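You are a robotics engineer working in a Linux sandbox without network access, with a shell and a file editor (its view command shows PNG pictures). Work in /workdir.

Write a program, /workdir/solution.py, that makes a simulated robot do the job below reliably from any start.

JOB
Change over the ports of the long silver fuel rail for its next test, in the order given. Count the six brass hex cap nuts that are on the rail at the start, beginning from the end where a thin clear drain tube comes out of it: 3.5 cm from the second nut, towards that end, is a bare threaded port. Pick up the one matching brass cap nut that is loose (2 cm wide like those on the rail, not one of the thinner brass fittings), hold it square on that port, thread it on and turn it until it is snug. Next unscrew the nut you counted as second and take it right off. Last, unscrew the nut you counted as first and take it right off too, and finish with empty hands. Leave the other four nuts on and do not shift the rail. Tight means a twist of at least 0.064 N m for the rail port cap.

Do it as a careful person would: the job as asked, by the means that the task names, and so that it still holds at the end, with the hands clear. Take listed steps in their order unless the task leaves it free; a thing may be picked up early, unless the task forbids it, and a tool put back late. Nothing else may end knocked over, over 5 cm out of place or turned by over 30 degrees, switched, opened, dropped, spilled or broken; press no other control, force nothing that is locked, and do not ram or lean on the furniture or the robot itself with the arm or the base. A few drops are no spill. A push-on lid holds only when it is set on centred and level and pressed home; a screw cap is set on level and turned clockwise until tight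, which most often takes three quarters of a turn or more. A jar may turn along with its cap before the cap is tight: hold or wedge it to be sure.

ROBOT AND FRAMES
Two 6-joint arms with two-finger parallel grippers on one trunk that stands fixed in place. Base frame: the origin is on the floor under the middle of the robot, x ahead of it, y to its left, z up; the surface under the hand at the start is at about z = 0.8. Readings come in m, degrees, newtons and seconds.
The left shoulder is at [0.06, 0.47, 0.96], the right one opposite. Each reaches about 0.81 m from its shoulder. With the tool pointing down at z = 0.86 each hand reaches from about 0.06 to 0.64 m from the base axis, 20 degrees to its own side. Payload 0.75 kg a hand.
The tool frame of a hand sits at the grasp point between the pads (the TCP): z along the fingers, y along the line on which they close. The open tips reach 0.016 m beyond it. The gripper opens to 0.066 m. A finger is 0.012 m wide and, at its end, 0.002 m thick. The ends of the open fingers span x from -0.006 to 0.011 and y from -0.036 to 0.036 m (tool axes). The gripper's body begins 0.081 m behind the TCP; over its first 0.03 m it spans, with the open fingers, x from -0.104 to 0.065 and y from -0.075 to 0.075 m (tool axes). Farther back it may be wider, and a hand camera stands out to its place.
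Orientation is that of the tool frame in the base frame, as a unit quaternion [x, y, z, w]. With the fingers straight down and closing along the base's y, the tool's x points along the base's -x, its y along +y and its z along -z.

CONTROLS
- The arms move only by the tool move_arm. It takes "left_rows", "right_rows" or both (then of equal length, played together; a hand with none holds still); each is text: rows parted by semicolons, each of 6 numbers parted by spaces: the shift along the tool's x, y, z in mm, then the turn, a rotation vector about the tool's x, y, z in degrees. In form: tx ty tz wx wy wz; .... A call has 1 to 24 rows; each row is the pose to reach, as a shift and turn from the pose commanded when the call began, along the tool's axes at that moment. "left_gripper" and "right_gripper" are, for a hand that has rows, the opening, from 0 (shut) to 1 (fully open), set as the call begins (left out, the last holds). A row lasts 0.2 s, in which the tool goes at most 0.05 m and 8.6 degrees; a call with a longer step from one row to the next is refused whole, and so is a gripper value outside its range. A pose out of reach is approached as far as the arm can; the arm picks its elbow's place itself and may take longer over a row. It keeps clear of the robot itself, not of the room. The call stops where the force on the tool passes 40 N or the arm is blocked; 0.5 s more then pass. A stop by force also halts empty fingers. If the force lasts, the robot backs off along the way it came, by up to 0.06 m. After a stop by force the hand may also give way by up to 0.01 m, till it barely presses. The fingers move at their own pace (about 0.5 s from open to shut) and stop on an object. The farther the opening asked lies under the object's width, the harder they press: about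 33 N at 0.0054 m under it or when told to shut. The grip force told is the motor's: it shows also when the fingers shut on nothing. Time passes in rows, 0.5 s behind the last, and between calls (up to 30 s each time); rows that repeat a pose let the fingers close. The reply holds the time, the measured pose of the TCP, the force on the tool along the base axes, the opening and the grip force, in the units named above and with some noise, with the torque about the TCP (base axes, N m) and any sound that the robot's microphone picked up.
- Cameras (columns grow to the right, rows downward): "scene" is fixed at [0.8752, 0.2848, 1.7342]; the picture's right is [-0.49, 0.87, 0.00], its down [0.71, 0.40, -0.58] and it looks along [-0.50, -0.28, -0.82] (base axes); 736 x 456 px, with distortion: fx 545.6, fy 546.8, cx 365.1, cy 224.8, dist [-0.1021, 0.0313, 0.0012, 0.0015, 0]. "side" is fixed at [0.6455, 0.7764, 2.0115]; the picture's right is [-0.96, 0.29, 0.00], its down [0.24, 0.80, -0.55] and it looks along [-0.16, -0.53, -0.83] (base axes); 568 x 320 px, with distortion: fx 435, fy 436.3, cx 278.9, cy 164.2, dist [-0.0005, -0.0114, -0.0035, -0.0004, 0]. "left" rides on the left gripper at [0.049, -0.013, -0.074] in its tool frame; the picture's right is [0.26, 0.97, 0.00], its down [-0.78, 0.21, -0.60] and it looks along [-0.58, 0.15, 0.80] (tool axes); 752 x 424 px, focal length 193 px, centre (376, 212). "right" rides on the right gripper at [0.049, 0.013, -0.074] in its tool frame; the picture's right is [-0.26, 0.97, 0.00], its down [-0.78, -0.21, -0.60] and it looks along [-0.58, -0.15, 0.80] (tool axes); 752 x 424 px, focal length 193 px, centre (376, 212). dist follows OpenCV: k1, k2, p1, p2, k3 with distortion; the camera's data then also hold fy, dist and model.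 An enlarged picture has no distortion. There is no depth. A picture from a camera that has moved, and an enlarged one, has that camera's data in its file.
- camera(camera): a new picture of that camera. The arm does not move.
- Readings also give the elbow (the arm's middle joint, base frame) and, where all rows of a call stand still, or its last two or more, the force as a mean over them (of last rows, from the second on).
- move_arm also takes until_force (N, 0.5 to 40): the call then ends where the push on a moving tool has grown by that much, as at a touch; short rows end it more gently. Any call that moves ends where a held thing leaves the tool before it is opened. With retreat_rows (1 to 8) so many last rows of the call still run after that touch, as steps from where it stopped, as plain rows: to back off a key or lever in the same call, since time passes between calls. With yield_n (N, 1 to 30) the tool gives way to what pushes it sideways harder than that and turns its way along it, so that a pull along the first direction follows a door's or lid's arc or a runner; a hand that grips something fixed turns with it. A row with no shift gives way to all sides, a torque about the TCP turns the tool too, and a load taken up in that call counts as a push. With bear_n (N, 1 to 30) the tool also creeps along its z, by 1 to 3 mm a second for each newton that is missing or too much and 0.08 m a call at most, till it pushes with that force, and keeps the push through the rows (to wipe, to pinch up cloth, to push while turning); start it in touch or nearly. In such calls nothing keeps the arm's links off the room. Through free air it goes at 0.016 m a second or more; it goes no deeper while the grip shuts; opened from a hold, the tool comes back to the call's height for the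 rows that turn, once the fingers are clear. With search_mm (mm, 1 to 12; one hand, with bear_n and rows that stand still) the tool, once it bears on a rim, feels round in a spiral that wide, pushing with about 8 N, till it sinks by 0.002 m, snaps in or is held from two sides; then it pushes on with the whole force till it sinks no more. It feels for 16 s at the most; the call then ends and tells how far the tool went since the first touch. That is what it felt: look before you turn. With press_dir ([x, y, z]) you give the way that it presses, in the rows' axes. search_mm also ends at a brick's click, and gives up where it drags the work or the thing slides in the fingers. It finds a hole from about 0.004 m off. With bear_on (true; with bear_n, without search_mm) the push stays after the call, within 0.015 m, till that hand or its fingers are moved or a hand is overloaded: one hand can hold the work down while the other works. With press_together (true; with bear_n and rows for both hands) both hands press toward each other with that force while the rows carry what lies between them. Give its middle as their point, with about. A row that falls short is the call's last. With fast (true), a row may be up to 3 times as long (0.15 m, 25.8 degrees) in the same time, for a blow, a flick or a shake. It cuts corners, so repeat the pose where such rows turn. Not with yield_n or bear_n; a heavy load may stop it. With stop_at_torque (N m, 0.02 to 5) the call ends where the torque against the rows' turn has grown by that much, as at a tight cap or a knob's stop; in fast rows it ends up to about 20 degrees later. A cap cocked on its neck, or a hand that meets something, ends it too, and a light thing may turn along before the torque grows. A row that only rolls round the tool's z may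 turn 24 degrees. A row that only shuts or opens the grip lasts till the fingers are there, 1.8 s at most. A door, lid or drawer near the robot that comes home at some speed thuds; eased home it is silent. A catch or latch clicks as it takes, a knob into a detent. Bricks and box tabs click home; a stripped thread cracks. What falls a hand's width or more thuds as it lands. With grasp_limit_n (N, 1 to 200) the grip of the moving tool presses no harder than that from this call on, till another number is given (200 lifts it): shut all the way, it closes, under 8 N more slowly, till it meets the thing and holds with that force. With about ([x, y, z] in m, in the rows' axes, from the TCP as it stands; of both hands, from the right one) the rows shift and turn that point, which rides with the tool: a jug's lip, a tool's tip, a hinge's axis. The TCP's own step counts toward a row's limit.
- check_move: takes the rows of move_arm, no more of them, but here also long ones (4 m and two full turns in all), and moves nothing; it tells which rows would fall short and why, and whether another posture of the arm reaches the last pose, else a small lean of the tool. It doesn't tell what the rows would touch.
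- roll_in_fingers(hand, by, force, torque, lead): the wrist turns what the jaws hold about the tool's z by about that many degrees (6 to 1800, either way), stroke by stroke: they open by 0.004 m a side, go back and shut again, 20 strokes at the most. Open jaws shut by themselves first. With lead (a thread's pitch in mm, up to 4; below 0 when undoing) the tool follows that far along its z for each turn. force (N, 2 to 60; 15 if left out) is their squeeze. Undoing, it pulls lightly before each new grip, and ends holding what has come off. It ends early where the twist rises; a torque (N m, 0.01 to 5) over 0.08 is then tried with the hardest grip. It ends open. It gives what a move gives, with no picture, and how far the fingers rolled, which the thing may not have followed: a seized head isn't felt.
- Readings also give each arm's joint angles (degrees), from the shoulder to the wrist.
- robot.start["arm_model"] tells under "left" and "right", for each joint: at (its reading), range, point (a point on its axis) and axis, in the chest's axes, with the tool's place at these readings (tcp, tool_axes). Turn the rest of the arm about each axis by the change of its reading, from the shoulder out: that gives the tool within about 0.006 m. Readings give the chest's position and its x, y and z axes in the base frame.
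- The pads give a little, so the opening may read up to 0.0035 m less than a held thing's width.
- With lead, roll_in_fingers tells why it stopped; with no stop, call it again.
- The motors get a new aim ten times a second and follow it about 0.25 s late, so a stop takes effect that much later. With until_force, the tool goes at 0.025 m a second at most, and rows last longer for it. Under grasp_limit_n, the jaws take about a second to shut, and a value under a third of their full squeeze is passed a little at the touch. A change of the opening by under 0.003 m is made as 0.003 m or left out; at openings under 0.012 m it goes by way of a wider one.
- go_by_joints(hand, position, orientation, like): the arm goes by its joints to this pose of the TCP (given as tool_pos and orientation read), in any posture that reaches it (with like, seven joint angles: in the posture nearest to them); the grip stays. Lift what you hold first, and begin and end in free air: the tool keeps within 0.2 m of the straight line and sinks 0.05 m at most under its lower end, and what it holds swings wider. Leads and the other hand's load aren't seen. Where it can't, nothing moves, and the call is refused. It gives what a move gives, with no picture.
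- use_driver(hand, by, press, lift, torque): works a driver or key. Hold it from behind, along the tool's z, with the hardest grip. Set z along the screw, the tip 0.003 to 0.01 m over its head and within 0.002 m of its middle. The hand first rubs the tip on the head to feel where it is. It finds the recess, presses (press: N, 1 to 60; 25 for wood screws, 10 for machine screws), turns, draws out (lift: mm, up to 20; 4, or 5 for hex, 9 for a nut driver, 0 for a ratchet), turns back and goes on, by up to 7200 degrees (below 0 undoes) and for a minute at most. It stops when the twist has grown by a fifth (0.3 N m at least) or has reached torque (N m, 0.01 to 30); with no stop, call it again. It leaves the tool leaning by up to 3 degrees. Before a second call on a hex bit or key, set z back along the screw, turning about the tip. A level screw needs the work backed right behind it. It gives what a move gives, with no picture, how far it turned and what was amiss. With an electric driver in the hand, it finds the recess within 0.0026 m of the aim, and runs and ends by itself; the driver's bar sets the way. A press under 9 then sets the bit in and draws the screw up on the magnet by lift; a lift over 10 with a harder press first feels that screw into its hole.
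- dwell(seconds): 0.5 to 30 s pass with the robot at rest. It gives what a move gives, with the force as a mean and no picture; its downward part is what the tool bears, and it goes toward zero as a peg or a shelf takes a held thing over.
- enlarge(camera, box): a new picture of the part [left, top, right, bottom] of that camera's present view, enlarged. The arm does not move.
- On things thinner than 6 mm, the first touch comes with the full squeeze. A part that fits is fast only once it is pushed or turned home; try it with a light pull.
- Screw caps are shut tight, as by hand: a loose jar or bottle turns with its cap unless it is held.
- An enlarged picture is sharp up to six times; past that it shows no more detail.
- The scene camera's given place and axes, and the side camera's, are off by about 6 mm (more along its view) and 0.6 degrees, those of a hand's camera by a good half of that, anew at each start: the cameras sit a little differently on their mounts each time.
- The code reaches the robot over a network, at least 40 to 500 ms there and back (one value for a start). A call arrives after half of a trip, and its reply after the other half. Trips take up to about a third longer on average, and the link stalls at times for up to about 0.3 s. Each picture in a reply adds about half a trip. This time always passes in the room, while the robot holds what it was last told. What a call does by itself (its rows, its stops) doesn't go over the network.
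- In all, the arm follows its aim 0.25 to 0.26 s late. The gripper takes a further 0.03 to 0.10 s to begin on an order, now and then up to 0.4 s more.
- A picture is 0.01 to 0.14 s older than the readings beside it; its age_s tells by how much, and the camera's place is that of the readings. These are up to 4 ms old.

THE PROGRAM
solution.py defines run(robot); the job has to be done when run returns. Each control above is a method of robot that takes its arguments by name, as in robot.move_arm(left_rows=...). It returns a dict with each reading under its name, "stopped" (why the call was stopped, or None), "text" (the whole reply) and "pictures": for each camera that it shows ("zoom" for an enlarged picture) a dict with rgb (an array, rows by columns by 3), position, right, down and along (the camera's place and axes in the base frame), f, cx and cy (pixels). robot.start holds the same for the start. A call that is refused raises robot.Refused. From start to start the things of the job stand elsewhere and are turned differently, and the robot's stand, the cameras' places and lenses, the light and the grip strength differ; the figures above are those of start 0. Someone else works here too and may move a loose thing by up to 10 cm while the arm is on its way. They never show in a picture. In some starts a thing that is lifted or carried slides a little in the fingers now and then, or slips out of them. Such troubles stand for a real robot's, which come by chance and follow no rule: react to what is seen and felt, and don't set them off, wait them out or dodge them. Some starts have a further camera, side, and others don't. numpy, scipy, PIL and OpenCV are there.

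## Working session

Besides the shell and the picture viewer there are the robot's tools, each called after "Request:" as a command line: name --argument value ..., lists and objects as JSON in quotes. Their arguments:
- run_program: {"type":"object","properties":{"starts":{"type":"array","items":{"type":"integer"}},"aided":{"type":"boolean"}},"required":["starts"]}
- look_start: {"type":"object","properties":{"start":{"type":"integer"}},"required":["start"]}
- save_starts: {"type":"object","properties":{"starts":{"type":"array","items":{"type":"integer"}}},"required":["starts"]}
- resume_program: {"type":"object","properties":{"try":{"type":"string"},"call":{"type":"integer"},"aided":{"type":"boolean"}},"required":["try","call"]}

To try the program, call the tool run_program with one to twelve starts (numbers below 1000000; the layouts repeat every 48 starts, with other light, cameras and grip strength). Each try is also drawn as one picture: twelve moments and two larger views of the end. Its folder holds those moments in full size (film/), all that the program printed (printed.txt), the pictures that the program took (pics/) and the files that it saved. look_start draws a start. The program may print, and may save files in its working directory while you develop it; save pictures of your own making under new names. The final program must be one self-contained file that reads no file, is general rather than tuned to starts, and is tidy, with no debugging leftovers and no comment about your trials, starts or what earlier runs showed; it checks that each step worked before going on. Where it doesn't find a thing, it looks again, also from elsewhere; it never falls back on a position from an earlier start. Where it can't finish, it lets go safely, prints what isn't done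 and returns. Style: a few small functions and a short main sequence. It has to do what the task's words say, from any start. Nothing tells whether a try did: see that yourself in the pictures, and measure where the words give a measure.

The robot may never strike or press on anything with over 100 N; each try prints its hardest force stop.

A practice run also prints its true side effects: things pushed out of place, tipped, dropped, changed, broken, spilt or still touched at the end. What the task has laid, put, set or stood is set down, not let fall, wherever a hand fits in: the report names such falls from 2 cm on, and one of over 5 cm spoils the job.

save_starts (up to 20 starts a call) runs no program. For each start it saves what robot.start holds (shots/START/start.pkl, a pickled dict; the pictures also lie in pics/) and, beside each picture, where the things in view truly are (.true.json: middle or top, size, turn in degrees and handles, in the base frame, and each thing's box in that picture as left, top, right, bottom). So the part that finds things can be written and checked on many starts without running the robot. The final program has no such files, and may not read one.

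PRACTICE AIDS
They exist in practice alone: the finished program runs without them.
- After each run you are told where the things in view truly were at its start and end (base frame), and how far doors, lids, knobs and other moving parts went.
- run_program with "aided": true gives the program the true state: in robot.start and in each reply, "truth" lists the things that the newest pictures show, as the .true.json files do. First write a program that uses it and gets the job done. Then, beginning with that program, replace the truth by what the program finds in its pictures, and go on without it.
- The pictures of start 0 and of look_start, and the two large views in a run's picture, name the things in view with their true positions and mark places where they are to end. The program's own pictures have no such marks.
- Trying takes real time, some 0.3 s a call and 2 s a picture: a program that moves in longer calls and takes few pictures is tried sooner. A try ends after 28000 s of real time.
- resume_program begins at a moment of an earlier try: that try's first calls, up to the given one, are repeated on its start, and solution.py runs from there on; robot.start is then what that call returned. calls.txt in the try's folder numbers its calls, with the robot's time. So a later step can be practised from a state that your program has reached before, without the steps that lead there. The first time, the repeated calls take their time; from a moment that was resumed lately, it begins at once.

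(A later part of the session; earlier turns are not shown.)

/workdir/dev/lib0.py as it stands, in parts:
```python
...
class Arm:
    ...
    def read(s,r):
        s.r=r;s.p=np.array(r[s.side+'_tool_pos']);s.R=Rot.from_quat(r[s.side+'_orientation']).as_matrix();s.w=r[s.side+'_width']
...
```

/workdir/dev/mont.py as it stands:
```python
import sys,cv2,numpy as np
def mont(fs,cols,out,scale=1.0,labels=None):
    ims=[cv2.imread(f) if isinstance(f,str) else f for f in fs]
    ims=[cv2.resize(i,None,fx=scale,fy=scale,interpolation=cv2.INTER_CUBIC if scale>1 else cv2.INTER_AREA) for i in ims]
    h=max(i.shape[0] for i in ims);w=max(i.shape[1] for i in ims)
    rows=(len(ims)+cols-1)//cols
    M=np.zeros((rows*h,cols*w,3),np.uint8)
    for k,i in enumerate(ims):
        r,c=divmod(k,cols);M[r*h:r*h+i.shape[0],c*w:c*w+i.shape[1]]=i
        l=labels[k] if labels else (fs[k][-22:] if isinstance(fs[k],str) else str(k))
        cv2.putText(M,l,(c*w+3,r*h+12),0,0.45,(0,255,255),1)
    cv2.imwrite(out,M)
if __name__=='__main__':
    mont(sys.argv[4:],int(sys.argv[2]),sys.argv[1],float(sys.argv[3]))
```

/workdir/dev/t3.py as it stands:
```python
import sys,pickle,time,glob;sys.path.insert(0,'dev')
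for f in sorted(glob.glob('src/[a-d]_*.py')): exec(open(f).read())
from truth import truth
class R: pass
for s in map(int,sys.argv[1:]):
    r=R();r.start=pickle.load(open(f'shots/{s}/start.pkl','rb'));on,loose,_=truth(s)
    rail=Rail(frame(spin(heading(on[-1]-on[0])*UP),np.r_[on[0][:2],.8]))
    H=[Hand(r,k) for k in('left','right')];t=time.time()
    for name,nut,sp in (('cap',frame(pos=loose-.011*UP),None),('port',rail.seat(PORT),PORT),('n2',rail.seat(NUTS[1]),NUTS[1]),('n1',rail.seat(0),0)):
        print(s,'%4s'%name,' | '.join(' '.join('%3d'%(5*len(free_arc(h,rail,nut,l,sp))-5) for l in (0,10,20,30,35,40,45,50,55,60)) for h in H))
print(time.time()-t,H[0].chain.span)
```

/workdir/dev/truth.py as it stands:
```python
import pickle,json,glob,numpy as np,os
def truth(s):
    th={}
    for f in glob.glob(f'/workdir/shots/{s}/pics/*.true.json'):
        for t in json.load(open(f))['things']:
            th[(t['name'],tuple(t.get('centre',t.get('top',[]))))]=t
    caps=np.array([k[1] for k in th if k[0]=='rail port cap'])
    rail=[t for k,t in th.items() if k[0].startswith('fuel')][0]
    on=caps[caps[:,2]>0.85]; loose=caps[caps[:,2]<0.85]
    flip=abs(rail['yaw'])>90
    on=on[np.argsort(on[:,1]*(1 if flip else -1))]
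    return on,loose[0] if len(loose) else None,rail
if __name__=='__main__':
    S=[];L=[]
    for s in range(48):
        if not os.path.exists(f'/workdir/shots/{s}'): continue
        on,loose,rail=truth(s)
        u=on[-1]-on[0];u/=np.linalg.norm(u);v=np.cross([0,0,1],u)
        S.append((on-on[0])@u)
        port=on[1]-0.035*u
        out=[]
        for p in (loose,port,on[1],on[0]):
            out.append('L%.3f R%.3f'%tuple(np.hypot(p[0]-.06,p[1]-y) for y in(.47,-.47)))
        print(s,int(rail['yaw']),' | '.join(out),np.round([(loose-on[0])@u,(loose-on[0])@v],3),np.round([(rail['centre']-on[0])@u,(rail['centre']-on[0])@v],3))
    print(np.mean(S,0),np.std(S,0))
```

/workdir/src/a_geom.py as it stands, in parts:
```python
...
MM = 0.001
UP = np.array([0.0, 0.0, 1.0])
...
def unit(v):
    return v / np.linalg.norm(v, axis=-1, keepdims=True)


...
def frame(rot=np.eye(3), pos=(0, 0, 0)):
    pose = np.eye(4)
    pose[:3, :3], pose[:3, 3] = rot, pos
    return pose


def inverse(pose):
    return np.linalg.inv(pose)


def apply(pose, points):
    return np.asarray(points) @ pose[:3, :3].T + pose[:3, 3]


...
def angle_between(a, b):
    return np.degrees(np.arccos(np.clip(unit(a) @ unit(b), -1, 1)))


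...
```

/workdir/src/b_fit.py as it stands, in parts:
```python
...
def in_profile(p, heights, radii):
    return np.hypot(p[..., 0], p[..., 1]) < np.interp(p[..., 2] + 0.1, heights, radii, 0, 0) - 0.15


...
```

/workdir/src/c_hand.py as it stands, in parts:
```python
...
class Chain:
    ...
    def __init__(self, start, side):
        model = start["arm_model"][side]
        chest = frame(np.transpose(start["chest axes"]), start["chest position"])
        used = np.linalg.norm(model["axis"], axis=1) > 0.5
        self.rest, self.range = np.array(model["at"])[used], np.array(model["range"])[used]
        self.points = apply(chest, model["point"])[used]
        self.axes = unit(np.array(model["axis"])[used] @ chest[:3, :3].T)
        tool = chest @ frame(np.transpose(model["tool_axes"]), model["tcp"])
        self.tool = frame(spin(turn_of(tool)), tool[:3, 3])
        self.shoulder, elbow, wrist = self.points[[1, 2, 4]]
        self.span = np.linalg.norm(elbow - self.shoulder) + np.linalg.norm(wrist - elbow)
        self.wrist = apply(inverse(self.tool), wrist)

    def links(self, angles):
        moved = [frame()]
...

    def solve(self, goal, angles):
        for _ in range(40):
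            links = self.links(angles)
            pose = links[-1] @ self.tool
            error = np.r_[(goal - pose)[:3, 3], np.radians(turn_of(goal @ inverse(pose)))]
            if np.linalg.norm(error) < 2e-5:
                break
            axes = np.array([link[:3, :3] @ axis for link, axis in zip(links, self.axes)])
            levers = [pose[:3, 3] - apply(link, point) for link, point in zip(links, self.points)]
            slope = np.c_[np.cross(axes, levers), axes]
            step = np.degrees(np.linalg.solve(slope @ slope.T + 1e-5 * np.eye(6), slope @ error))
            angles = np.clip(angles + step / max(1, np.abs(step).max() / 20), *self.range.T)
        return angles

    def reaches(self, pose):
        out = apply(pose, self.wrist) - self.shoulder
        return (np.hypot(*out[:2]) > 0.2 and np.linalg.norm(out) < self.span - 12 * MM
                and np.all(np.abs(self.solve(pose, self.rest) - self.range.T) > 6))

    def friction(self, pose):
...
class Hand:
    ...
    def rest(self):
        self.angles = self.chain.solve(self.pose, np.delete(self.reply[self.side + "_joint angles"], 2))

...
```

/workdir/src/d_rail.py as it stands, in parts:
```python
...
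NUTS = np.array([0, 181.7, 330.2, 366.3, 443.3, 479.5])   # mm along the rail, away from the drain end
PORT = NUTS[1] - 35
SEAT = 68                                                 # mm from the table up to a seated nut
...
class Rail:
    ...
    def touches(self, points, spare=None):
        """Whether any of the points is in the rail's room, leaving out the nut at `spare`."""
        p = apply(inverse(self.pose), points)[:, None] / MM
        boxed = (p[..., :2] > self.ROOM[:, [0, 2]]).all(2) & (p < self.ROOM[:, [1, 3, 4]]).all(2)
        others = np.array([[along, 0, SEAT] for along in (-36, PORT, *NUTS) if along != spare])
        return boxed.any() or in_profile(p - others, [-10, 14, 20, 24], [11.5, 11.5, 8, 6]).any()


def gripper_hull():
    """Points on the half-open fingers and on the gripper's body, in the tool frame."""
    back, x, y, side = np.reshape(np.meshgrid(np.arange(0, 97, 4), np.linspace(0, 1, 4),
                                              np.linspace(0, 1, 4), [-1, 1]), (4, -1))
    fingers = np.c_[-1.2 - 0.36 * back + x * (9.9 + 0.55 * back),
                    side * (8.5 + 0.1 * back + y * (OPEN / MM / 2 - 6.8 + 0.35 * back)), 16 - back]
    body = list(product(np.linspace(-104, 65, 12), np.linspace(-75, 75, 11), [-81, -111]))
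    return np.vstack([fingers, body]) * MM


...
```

View /workdir/dev/m.png

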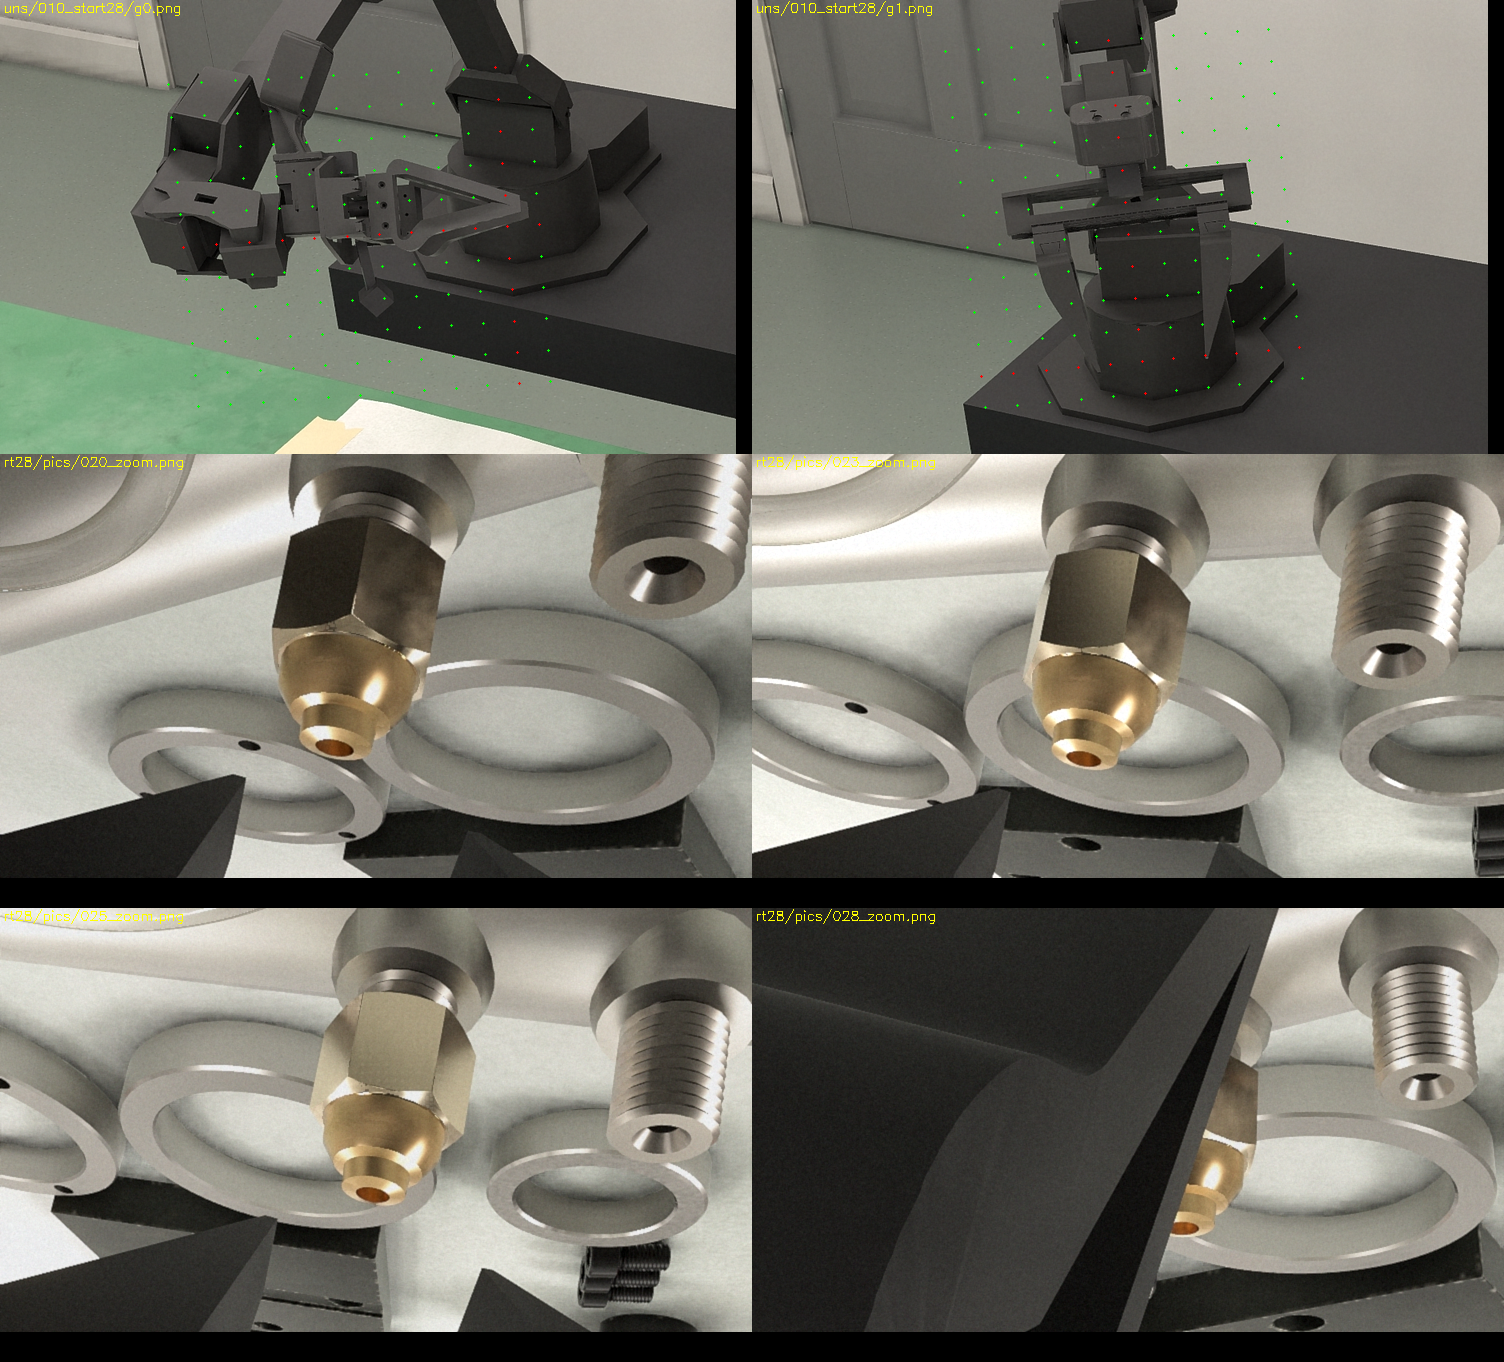

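```bash
cd /workdir && for n in 018 020 023 025 028; do python3 -c "
import json;d=json.load(open('runs/010_start28/pics/${n}_zoom.json'));print({k:d[k] for k in d if k in('position','age_s','along','f','cx','cy')})"; done; tail -12 runs/010_start28/calls.txt
```

```text
{'position': [0.5044, 0.0228, 0.9695], 'along': [0.8076, -0.5671, -0.1622], 'f': 682.2, 'cx': 300.1, 'cy': 667.4, 'age_s': 0.094}
{'position': [0.4999, 0.0155, 0.9307], 'along': [0.8097, -0.5728, -0.1279], 'f': 880.6, 'cx': 341.8, 'cy': 519.6, 'age_s': 0.079}
{'position': [0.4835, -0.0063, 0.9327], 'along': [0.936, -0.3348, -0.1087], 'f': 827.5, 'cx': 348.2, 'cy': 522.5, 'age_s': 0.098}
{'position': [0.4784, -0.0324, 0.9348], 'along': [0.9902, -0.0885, -0.1078], 'f': 811.2, 'cx': 365.5, 'cy': 491.2, 'age_s': 0.104}
{'position': [0.4546, 0.0293, 0.9492], 'along': [0.8452, -0.2286, -0.4829], 'f': 1153.9, 'cx': 683.5, 'cy': 119.4, 'age_s': 0.089}
11 19.5 s go_by_joints
12 25.2 s move_arm
13 26.8 s move_arm
14 27.0 s enlarge
15 29.2 s move_arm
16 29.4 s enlarge
17 31.7 s move_arm
18 32.0 s enlarge
19 34.4 s move_arm
20 34.7 s enlarge
21 37.1 s move_arm
22 37.3 s enlarge
```

View /workdir/runs/010_start28/film.png

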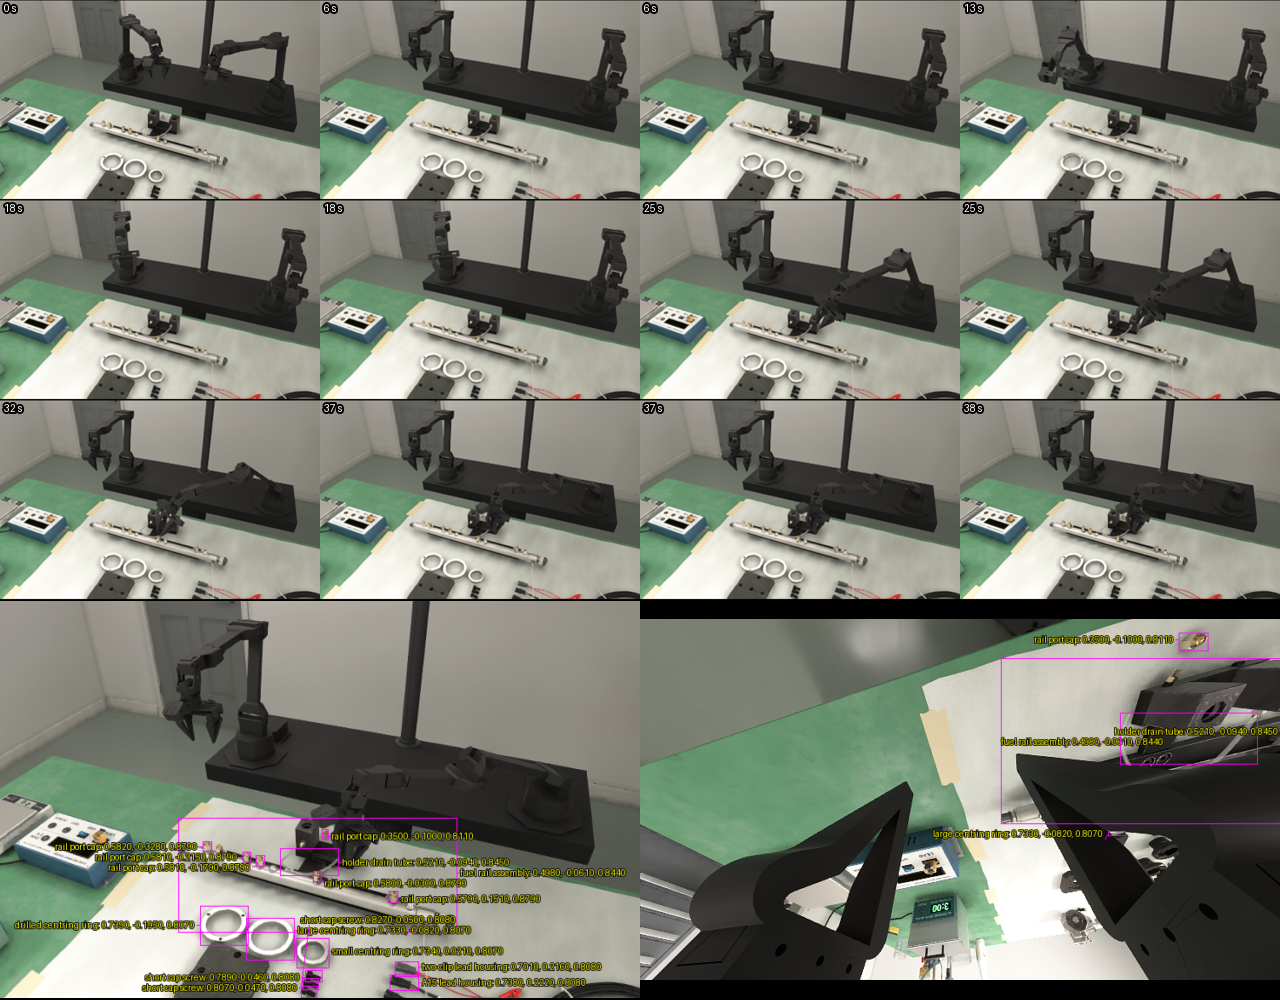

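```bash
cd /workdir && python3 - <<'EOF'
s=open('src/c_hand.py').read()
s=s.replace('''        self.wrist = apply(inverse(self.tool), wrist)
''','''        self.wrist = apply(inverse(self.tool), wrist)
        self.range[2, 0] = self.rest[2] - angle_between(elbow - self.shoulder, wrist - elbow) + 4
''')
s=s.replace('''    def solve(self, goal, angles):
        for _ in range(40):''','''    def solve(self, goal, angles):
        out = apply(goal, self.wrist) - self.shoulder
        goal = frame(pos=unit(out) * min(self.span - 1.5 * MM - np.linalg.norm(out), 0)) @ goal
        for _ in range(25):''')
s=s.replace('''    def reaches(self, pose):
        out = apply(pose, self.wrist) - self.shoulder
        return (np.hypot(*out[:2]) > 0.2 and np.linalg.norm(out) < self.span - 12 * MM
                and np.all(np.abs(self.solve(pose, self.rest) - self.range.T) > 6))
''','''    def reaches(self, pose):
        out = apply(pose, self.wrist) - self.shoulder
        bend = np.degrees(np.arccos(min(np.linalg.norm(out) / self.span, 1)))
        return np.hypot(*out[:2]) > 0.2 and bend > 8 and angle_between(out, UP) - bend < 76
''')
open('src/c_hand.py','w').write(s)
s=open('src/d_rail.py').read()
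s=s.replace('''        others = np.array([[along, 0, SEAT] for along in (-36, PORT, *NUTS) if along != spare])
        return boxed.any() or in_profile(p - others, [-10, 14, 20, 24], [11.5, 11.5, 8, 6]).any()''','''        others = [[along, 0, SEAT] for along in (PORT, *NUTS) if along != spare]
        return (boxed.any() or in_profile(p - [-36, 0, SEAT], [-10, 13], [9, 9]).any()
                or in_profile(p - others, [-10, 13.5, 15, 19, 23.5], [11, 11, 9, 7.5, 5]).any())''')
s=s.replace('''    body = list(product(np.linspace(-104, 65, 12), np.linspace(-75, 75, 11), [-81, -111]))
    return np.vstack([fingers, body]) * MM''','''    body = list(product(np.linspace(-104, 25, 9), np.linspace(-75, 75, 11), [-81, -111]))
    camera = [[x, y, z] for x, z in ((40, -75), (53, -67), (65, -81), (55, -97)) for y in (-25, -8, 8, 25)]
    return np.vstack([fingers, body, camera]) * MM''')
s=s.replace("np.arange(0, 97, 4)","np.arange(0, 73, 3)")
open('src/d_rail.py','w').write(s)
EOF
python3 dev/t3.py 0 5 8 10 16 17 19 28; python3 dev/mont.py dev/m.png 2 0.8 runs/006_start3/ov00{0,1}*.jpg
```

```text
0  cap  -5  75  60  65  65  65  70  70  75  75 |  85 125 130 130 130 125 130 130 130 130
0 port  -5  -5  90 120 125 125 125 125 120 120 |  -5  -5  -5  -5  -5  -5  -5  -5  -5  -5
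0   n2  -5  -5  40  40  45  45  50  45  50  45 |  -5  -5  -5  -5  -5  -5  -5  -5  -5  20
0   n1 130 130 130 130 130 130 130 130 130  70 |  -5  -5  -5  -5  -5  -5  -5  -5  -5  -5
5  cap  80 130 120 115 115 115 115  70  70  70 | 130  60  15  10  10  10  10  -5  -5  -5
5 port 130 130 130  55  55  55  55  50  50  45 |  -5  -5  -5  -5  -5  -5  -5  -5  30  40
5   n2 130 130 130 130 125 125 125 120 120 120 |  -5  -5  -5  -5  -5  -5  -5  -5  -5  -5
5   n1  -5  -5  50 100 110 120 120 125 130 130 |  -5  -5  50 100 110 120 120 130 130  65
8  cap  -5  -5  10  50  50  60  60  60  60  60 | 130 130 130 130 130 130 130 130 130 130
8 port  -5  -5  40 100 110 110 120 120 130 130 |  -5  -5  -5  -5  -5   5  10  15  15  15
8   n2  -5  -5  -5  30  35  35  30  30  30  30 |  -5  -5  -5  10  50  70  80  90 100 100
8   n1 130 130 130 130 130 130 130 130 130  60 |  -5  -5  -5  -5  -5  -5  -5  -5  -5  -5
10  cap  -5  -5  10  70  50  55  55  55  55  55 |  50 115 105 115 110 115 115 115 115 115
10 port  -5  -5  -5  20  60  80  90  90 100 100 |  -5  -5  -5  30  35  35  35  35  35  35
10   n2  -5  -5  -5  -5  -5  10  15  10  10  10 |  -5  -5  60 100 110 120 120 125 125 120
10   n1  -5 130 130 130 130 130 130 130 130  55 |  -5  -5  -5  -5  -5  -5  -5  -5  -5  30
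16  cap  -5  -5  -5  -5  -5  -5  -5  -5  -5  -5 | 130 125 115 125 120  45  40  35  30  30
16 port  -5  -5  -5  -5  -5  -5  -5  -5  -5   0 |  -5  90 130  60  55  55  55  55  50  50
16   n2  -5  -5  -5  -5  -5  -5  -5  -5  -5  -5 |  -5 130 130 125 125 125 120 120 120 115
16   n1  -5  -5  -5  60  80  90 100 110 110  50 |  -5  -5  -5  -5  40  60  80  80  90  90
17  cap  -5  -5  55  80  80  70  70  70  70  70 |  55  70  85 110 110 110 115 110 110 110
17 port  -5  -5  -5  -5  50  70  80  90 100 100 |  -5  -5  -5  -5  -5  -5  -5   5  10   5
17   n2  -5  -5  -5  -5  -5   5  15  15  20  20 |  -5  -5  -5  -5  -5  40  60  70  80  80
17   n1  -5  80 130 130 130 130 130 130 130  65 |  -5  -5  -5  -5  -5  -5  -5  -5  -5  -5
19  cap  -5  -5  55  70  70  70  75  75  80  80 | 130 130 125 130 125 125 130 125 125 130
19 port  -5  -5  -5  -5  50  70  80  90  90 100 |  -5  -5  -5  -5  -5  -5  -5  -5  -5   0
19   n2  -5  -5  -5  -5  -5  10  20  20  25  25 |  -5  -5  -5  -5  -5  -5  40  50  60  70
19   n1  -5  -5 100 120 130 130 130 130 130  70 |  -5  -5  -5  -5  -5  -5  -5  -5  -5  -5
28  cap  -5  -5  35  55  50  55  55  55  55  60 |   5  25  40  55  60  65  70  70  75  80
28 port  -5  -5  -5  -5  40  60  70  80  90  90 |  -5  -5  -5  -5   0  10  20  20  25  25
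28   n2  -5  -5  -5  -5  -5  -5   5  10  10  10 |  -5  -5  -5  40  70  80  90 100 100 100
28   n1  -5  60 120 130 130 130 130 130 130  60 |  -5  -5  -5  -5  -5  -5  -5  -5  -5  -5
0.8311316967010498 0.6058754116796076
```

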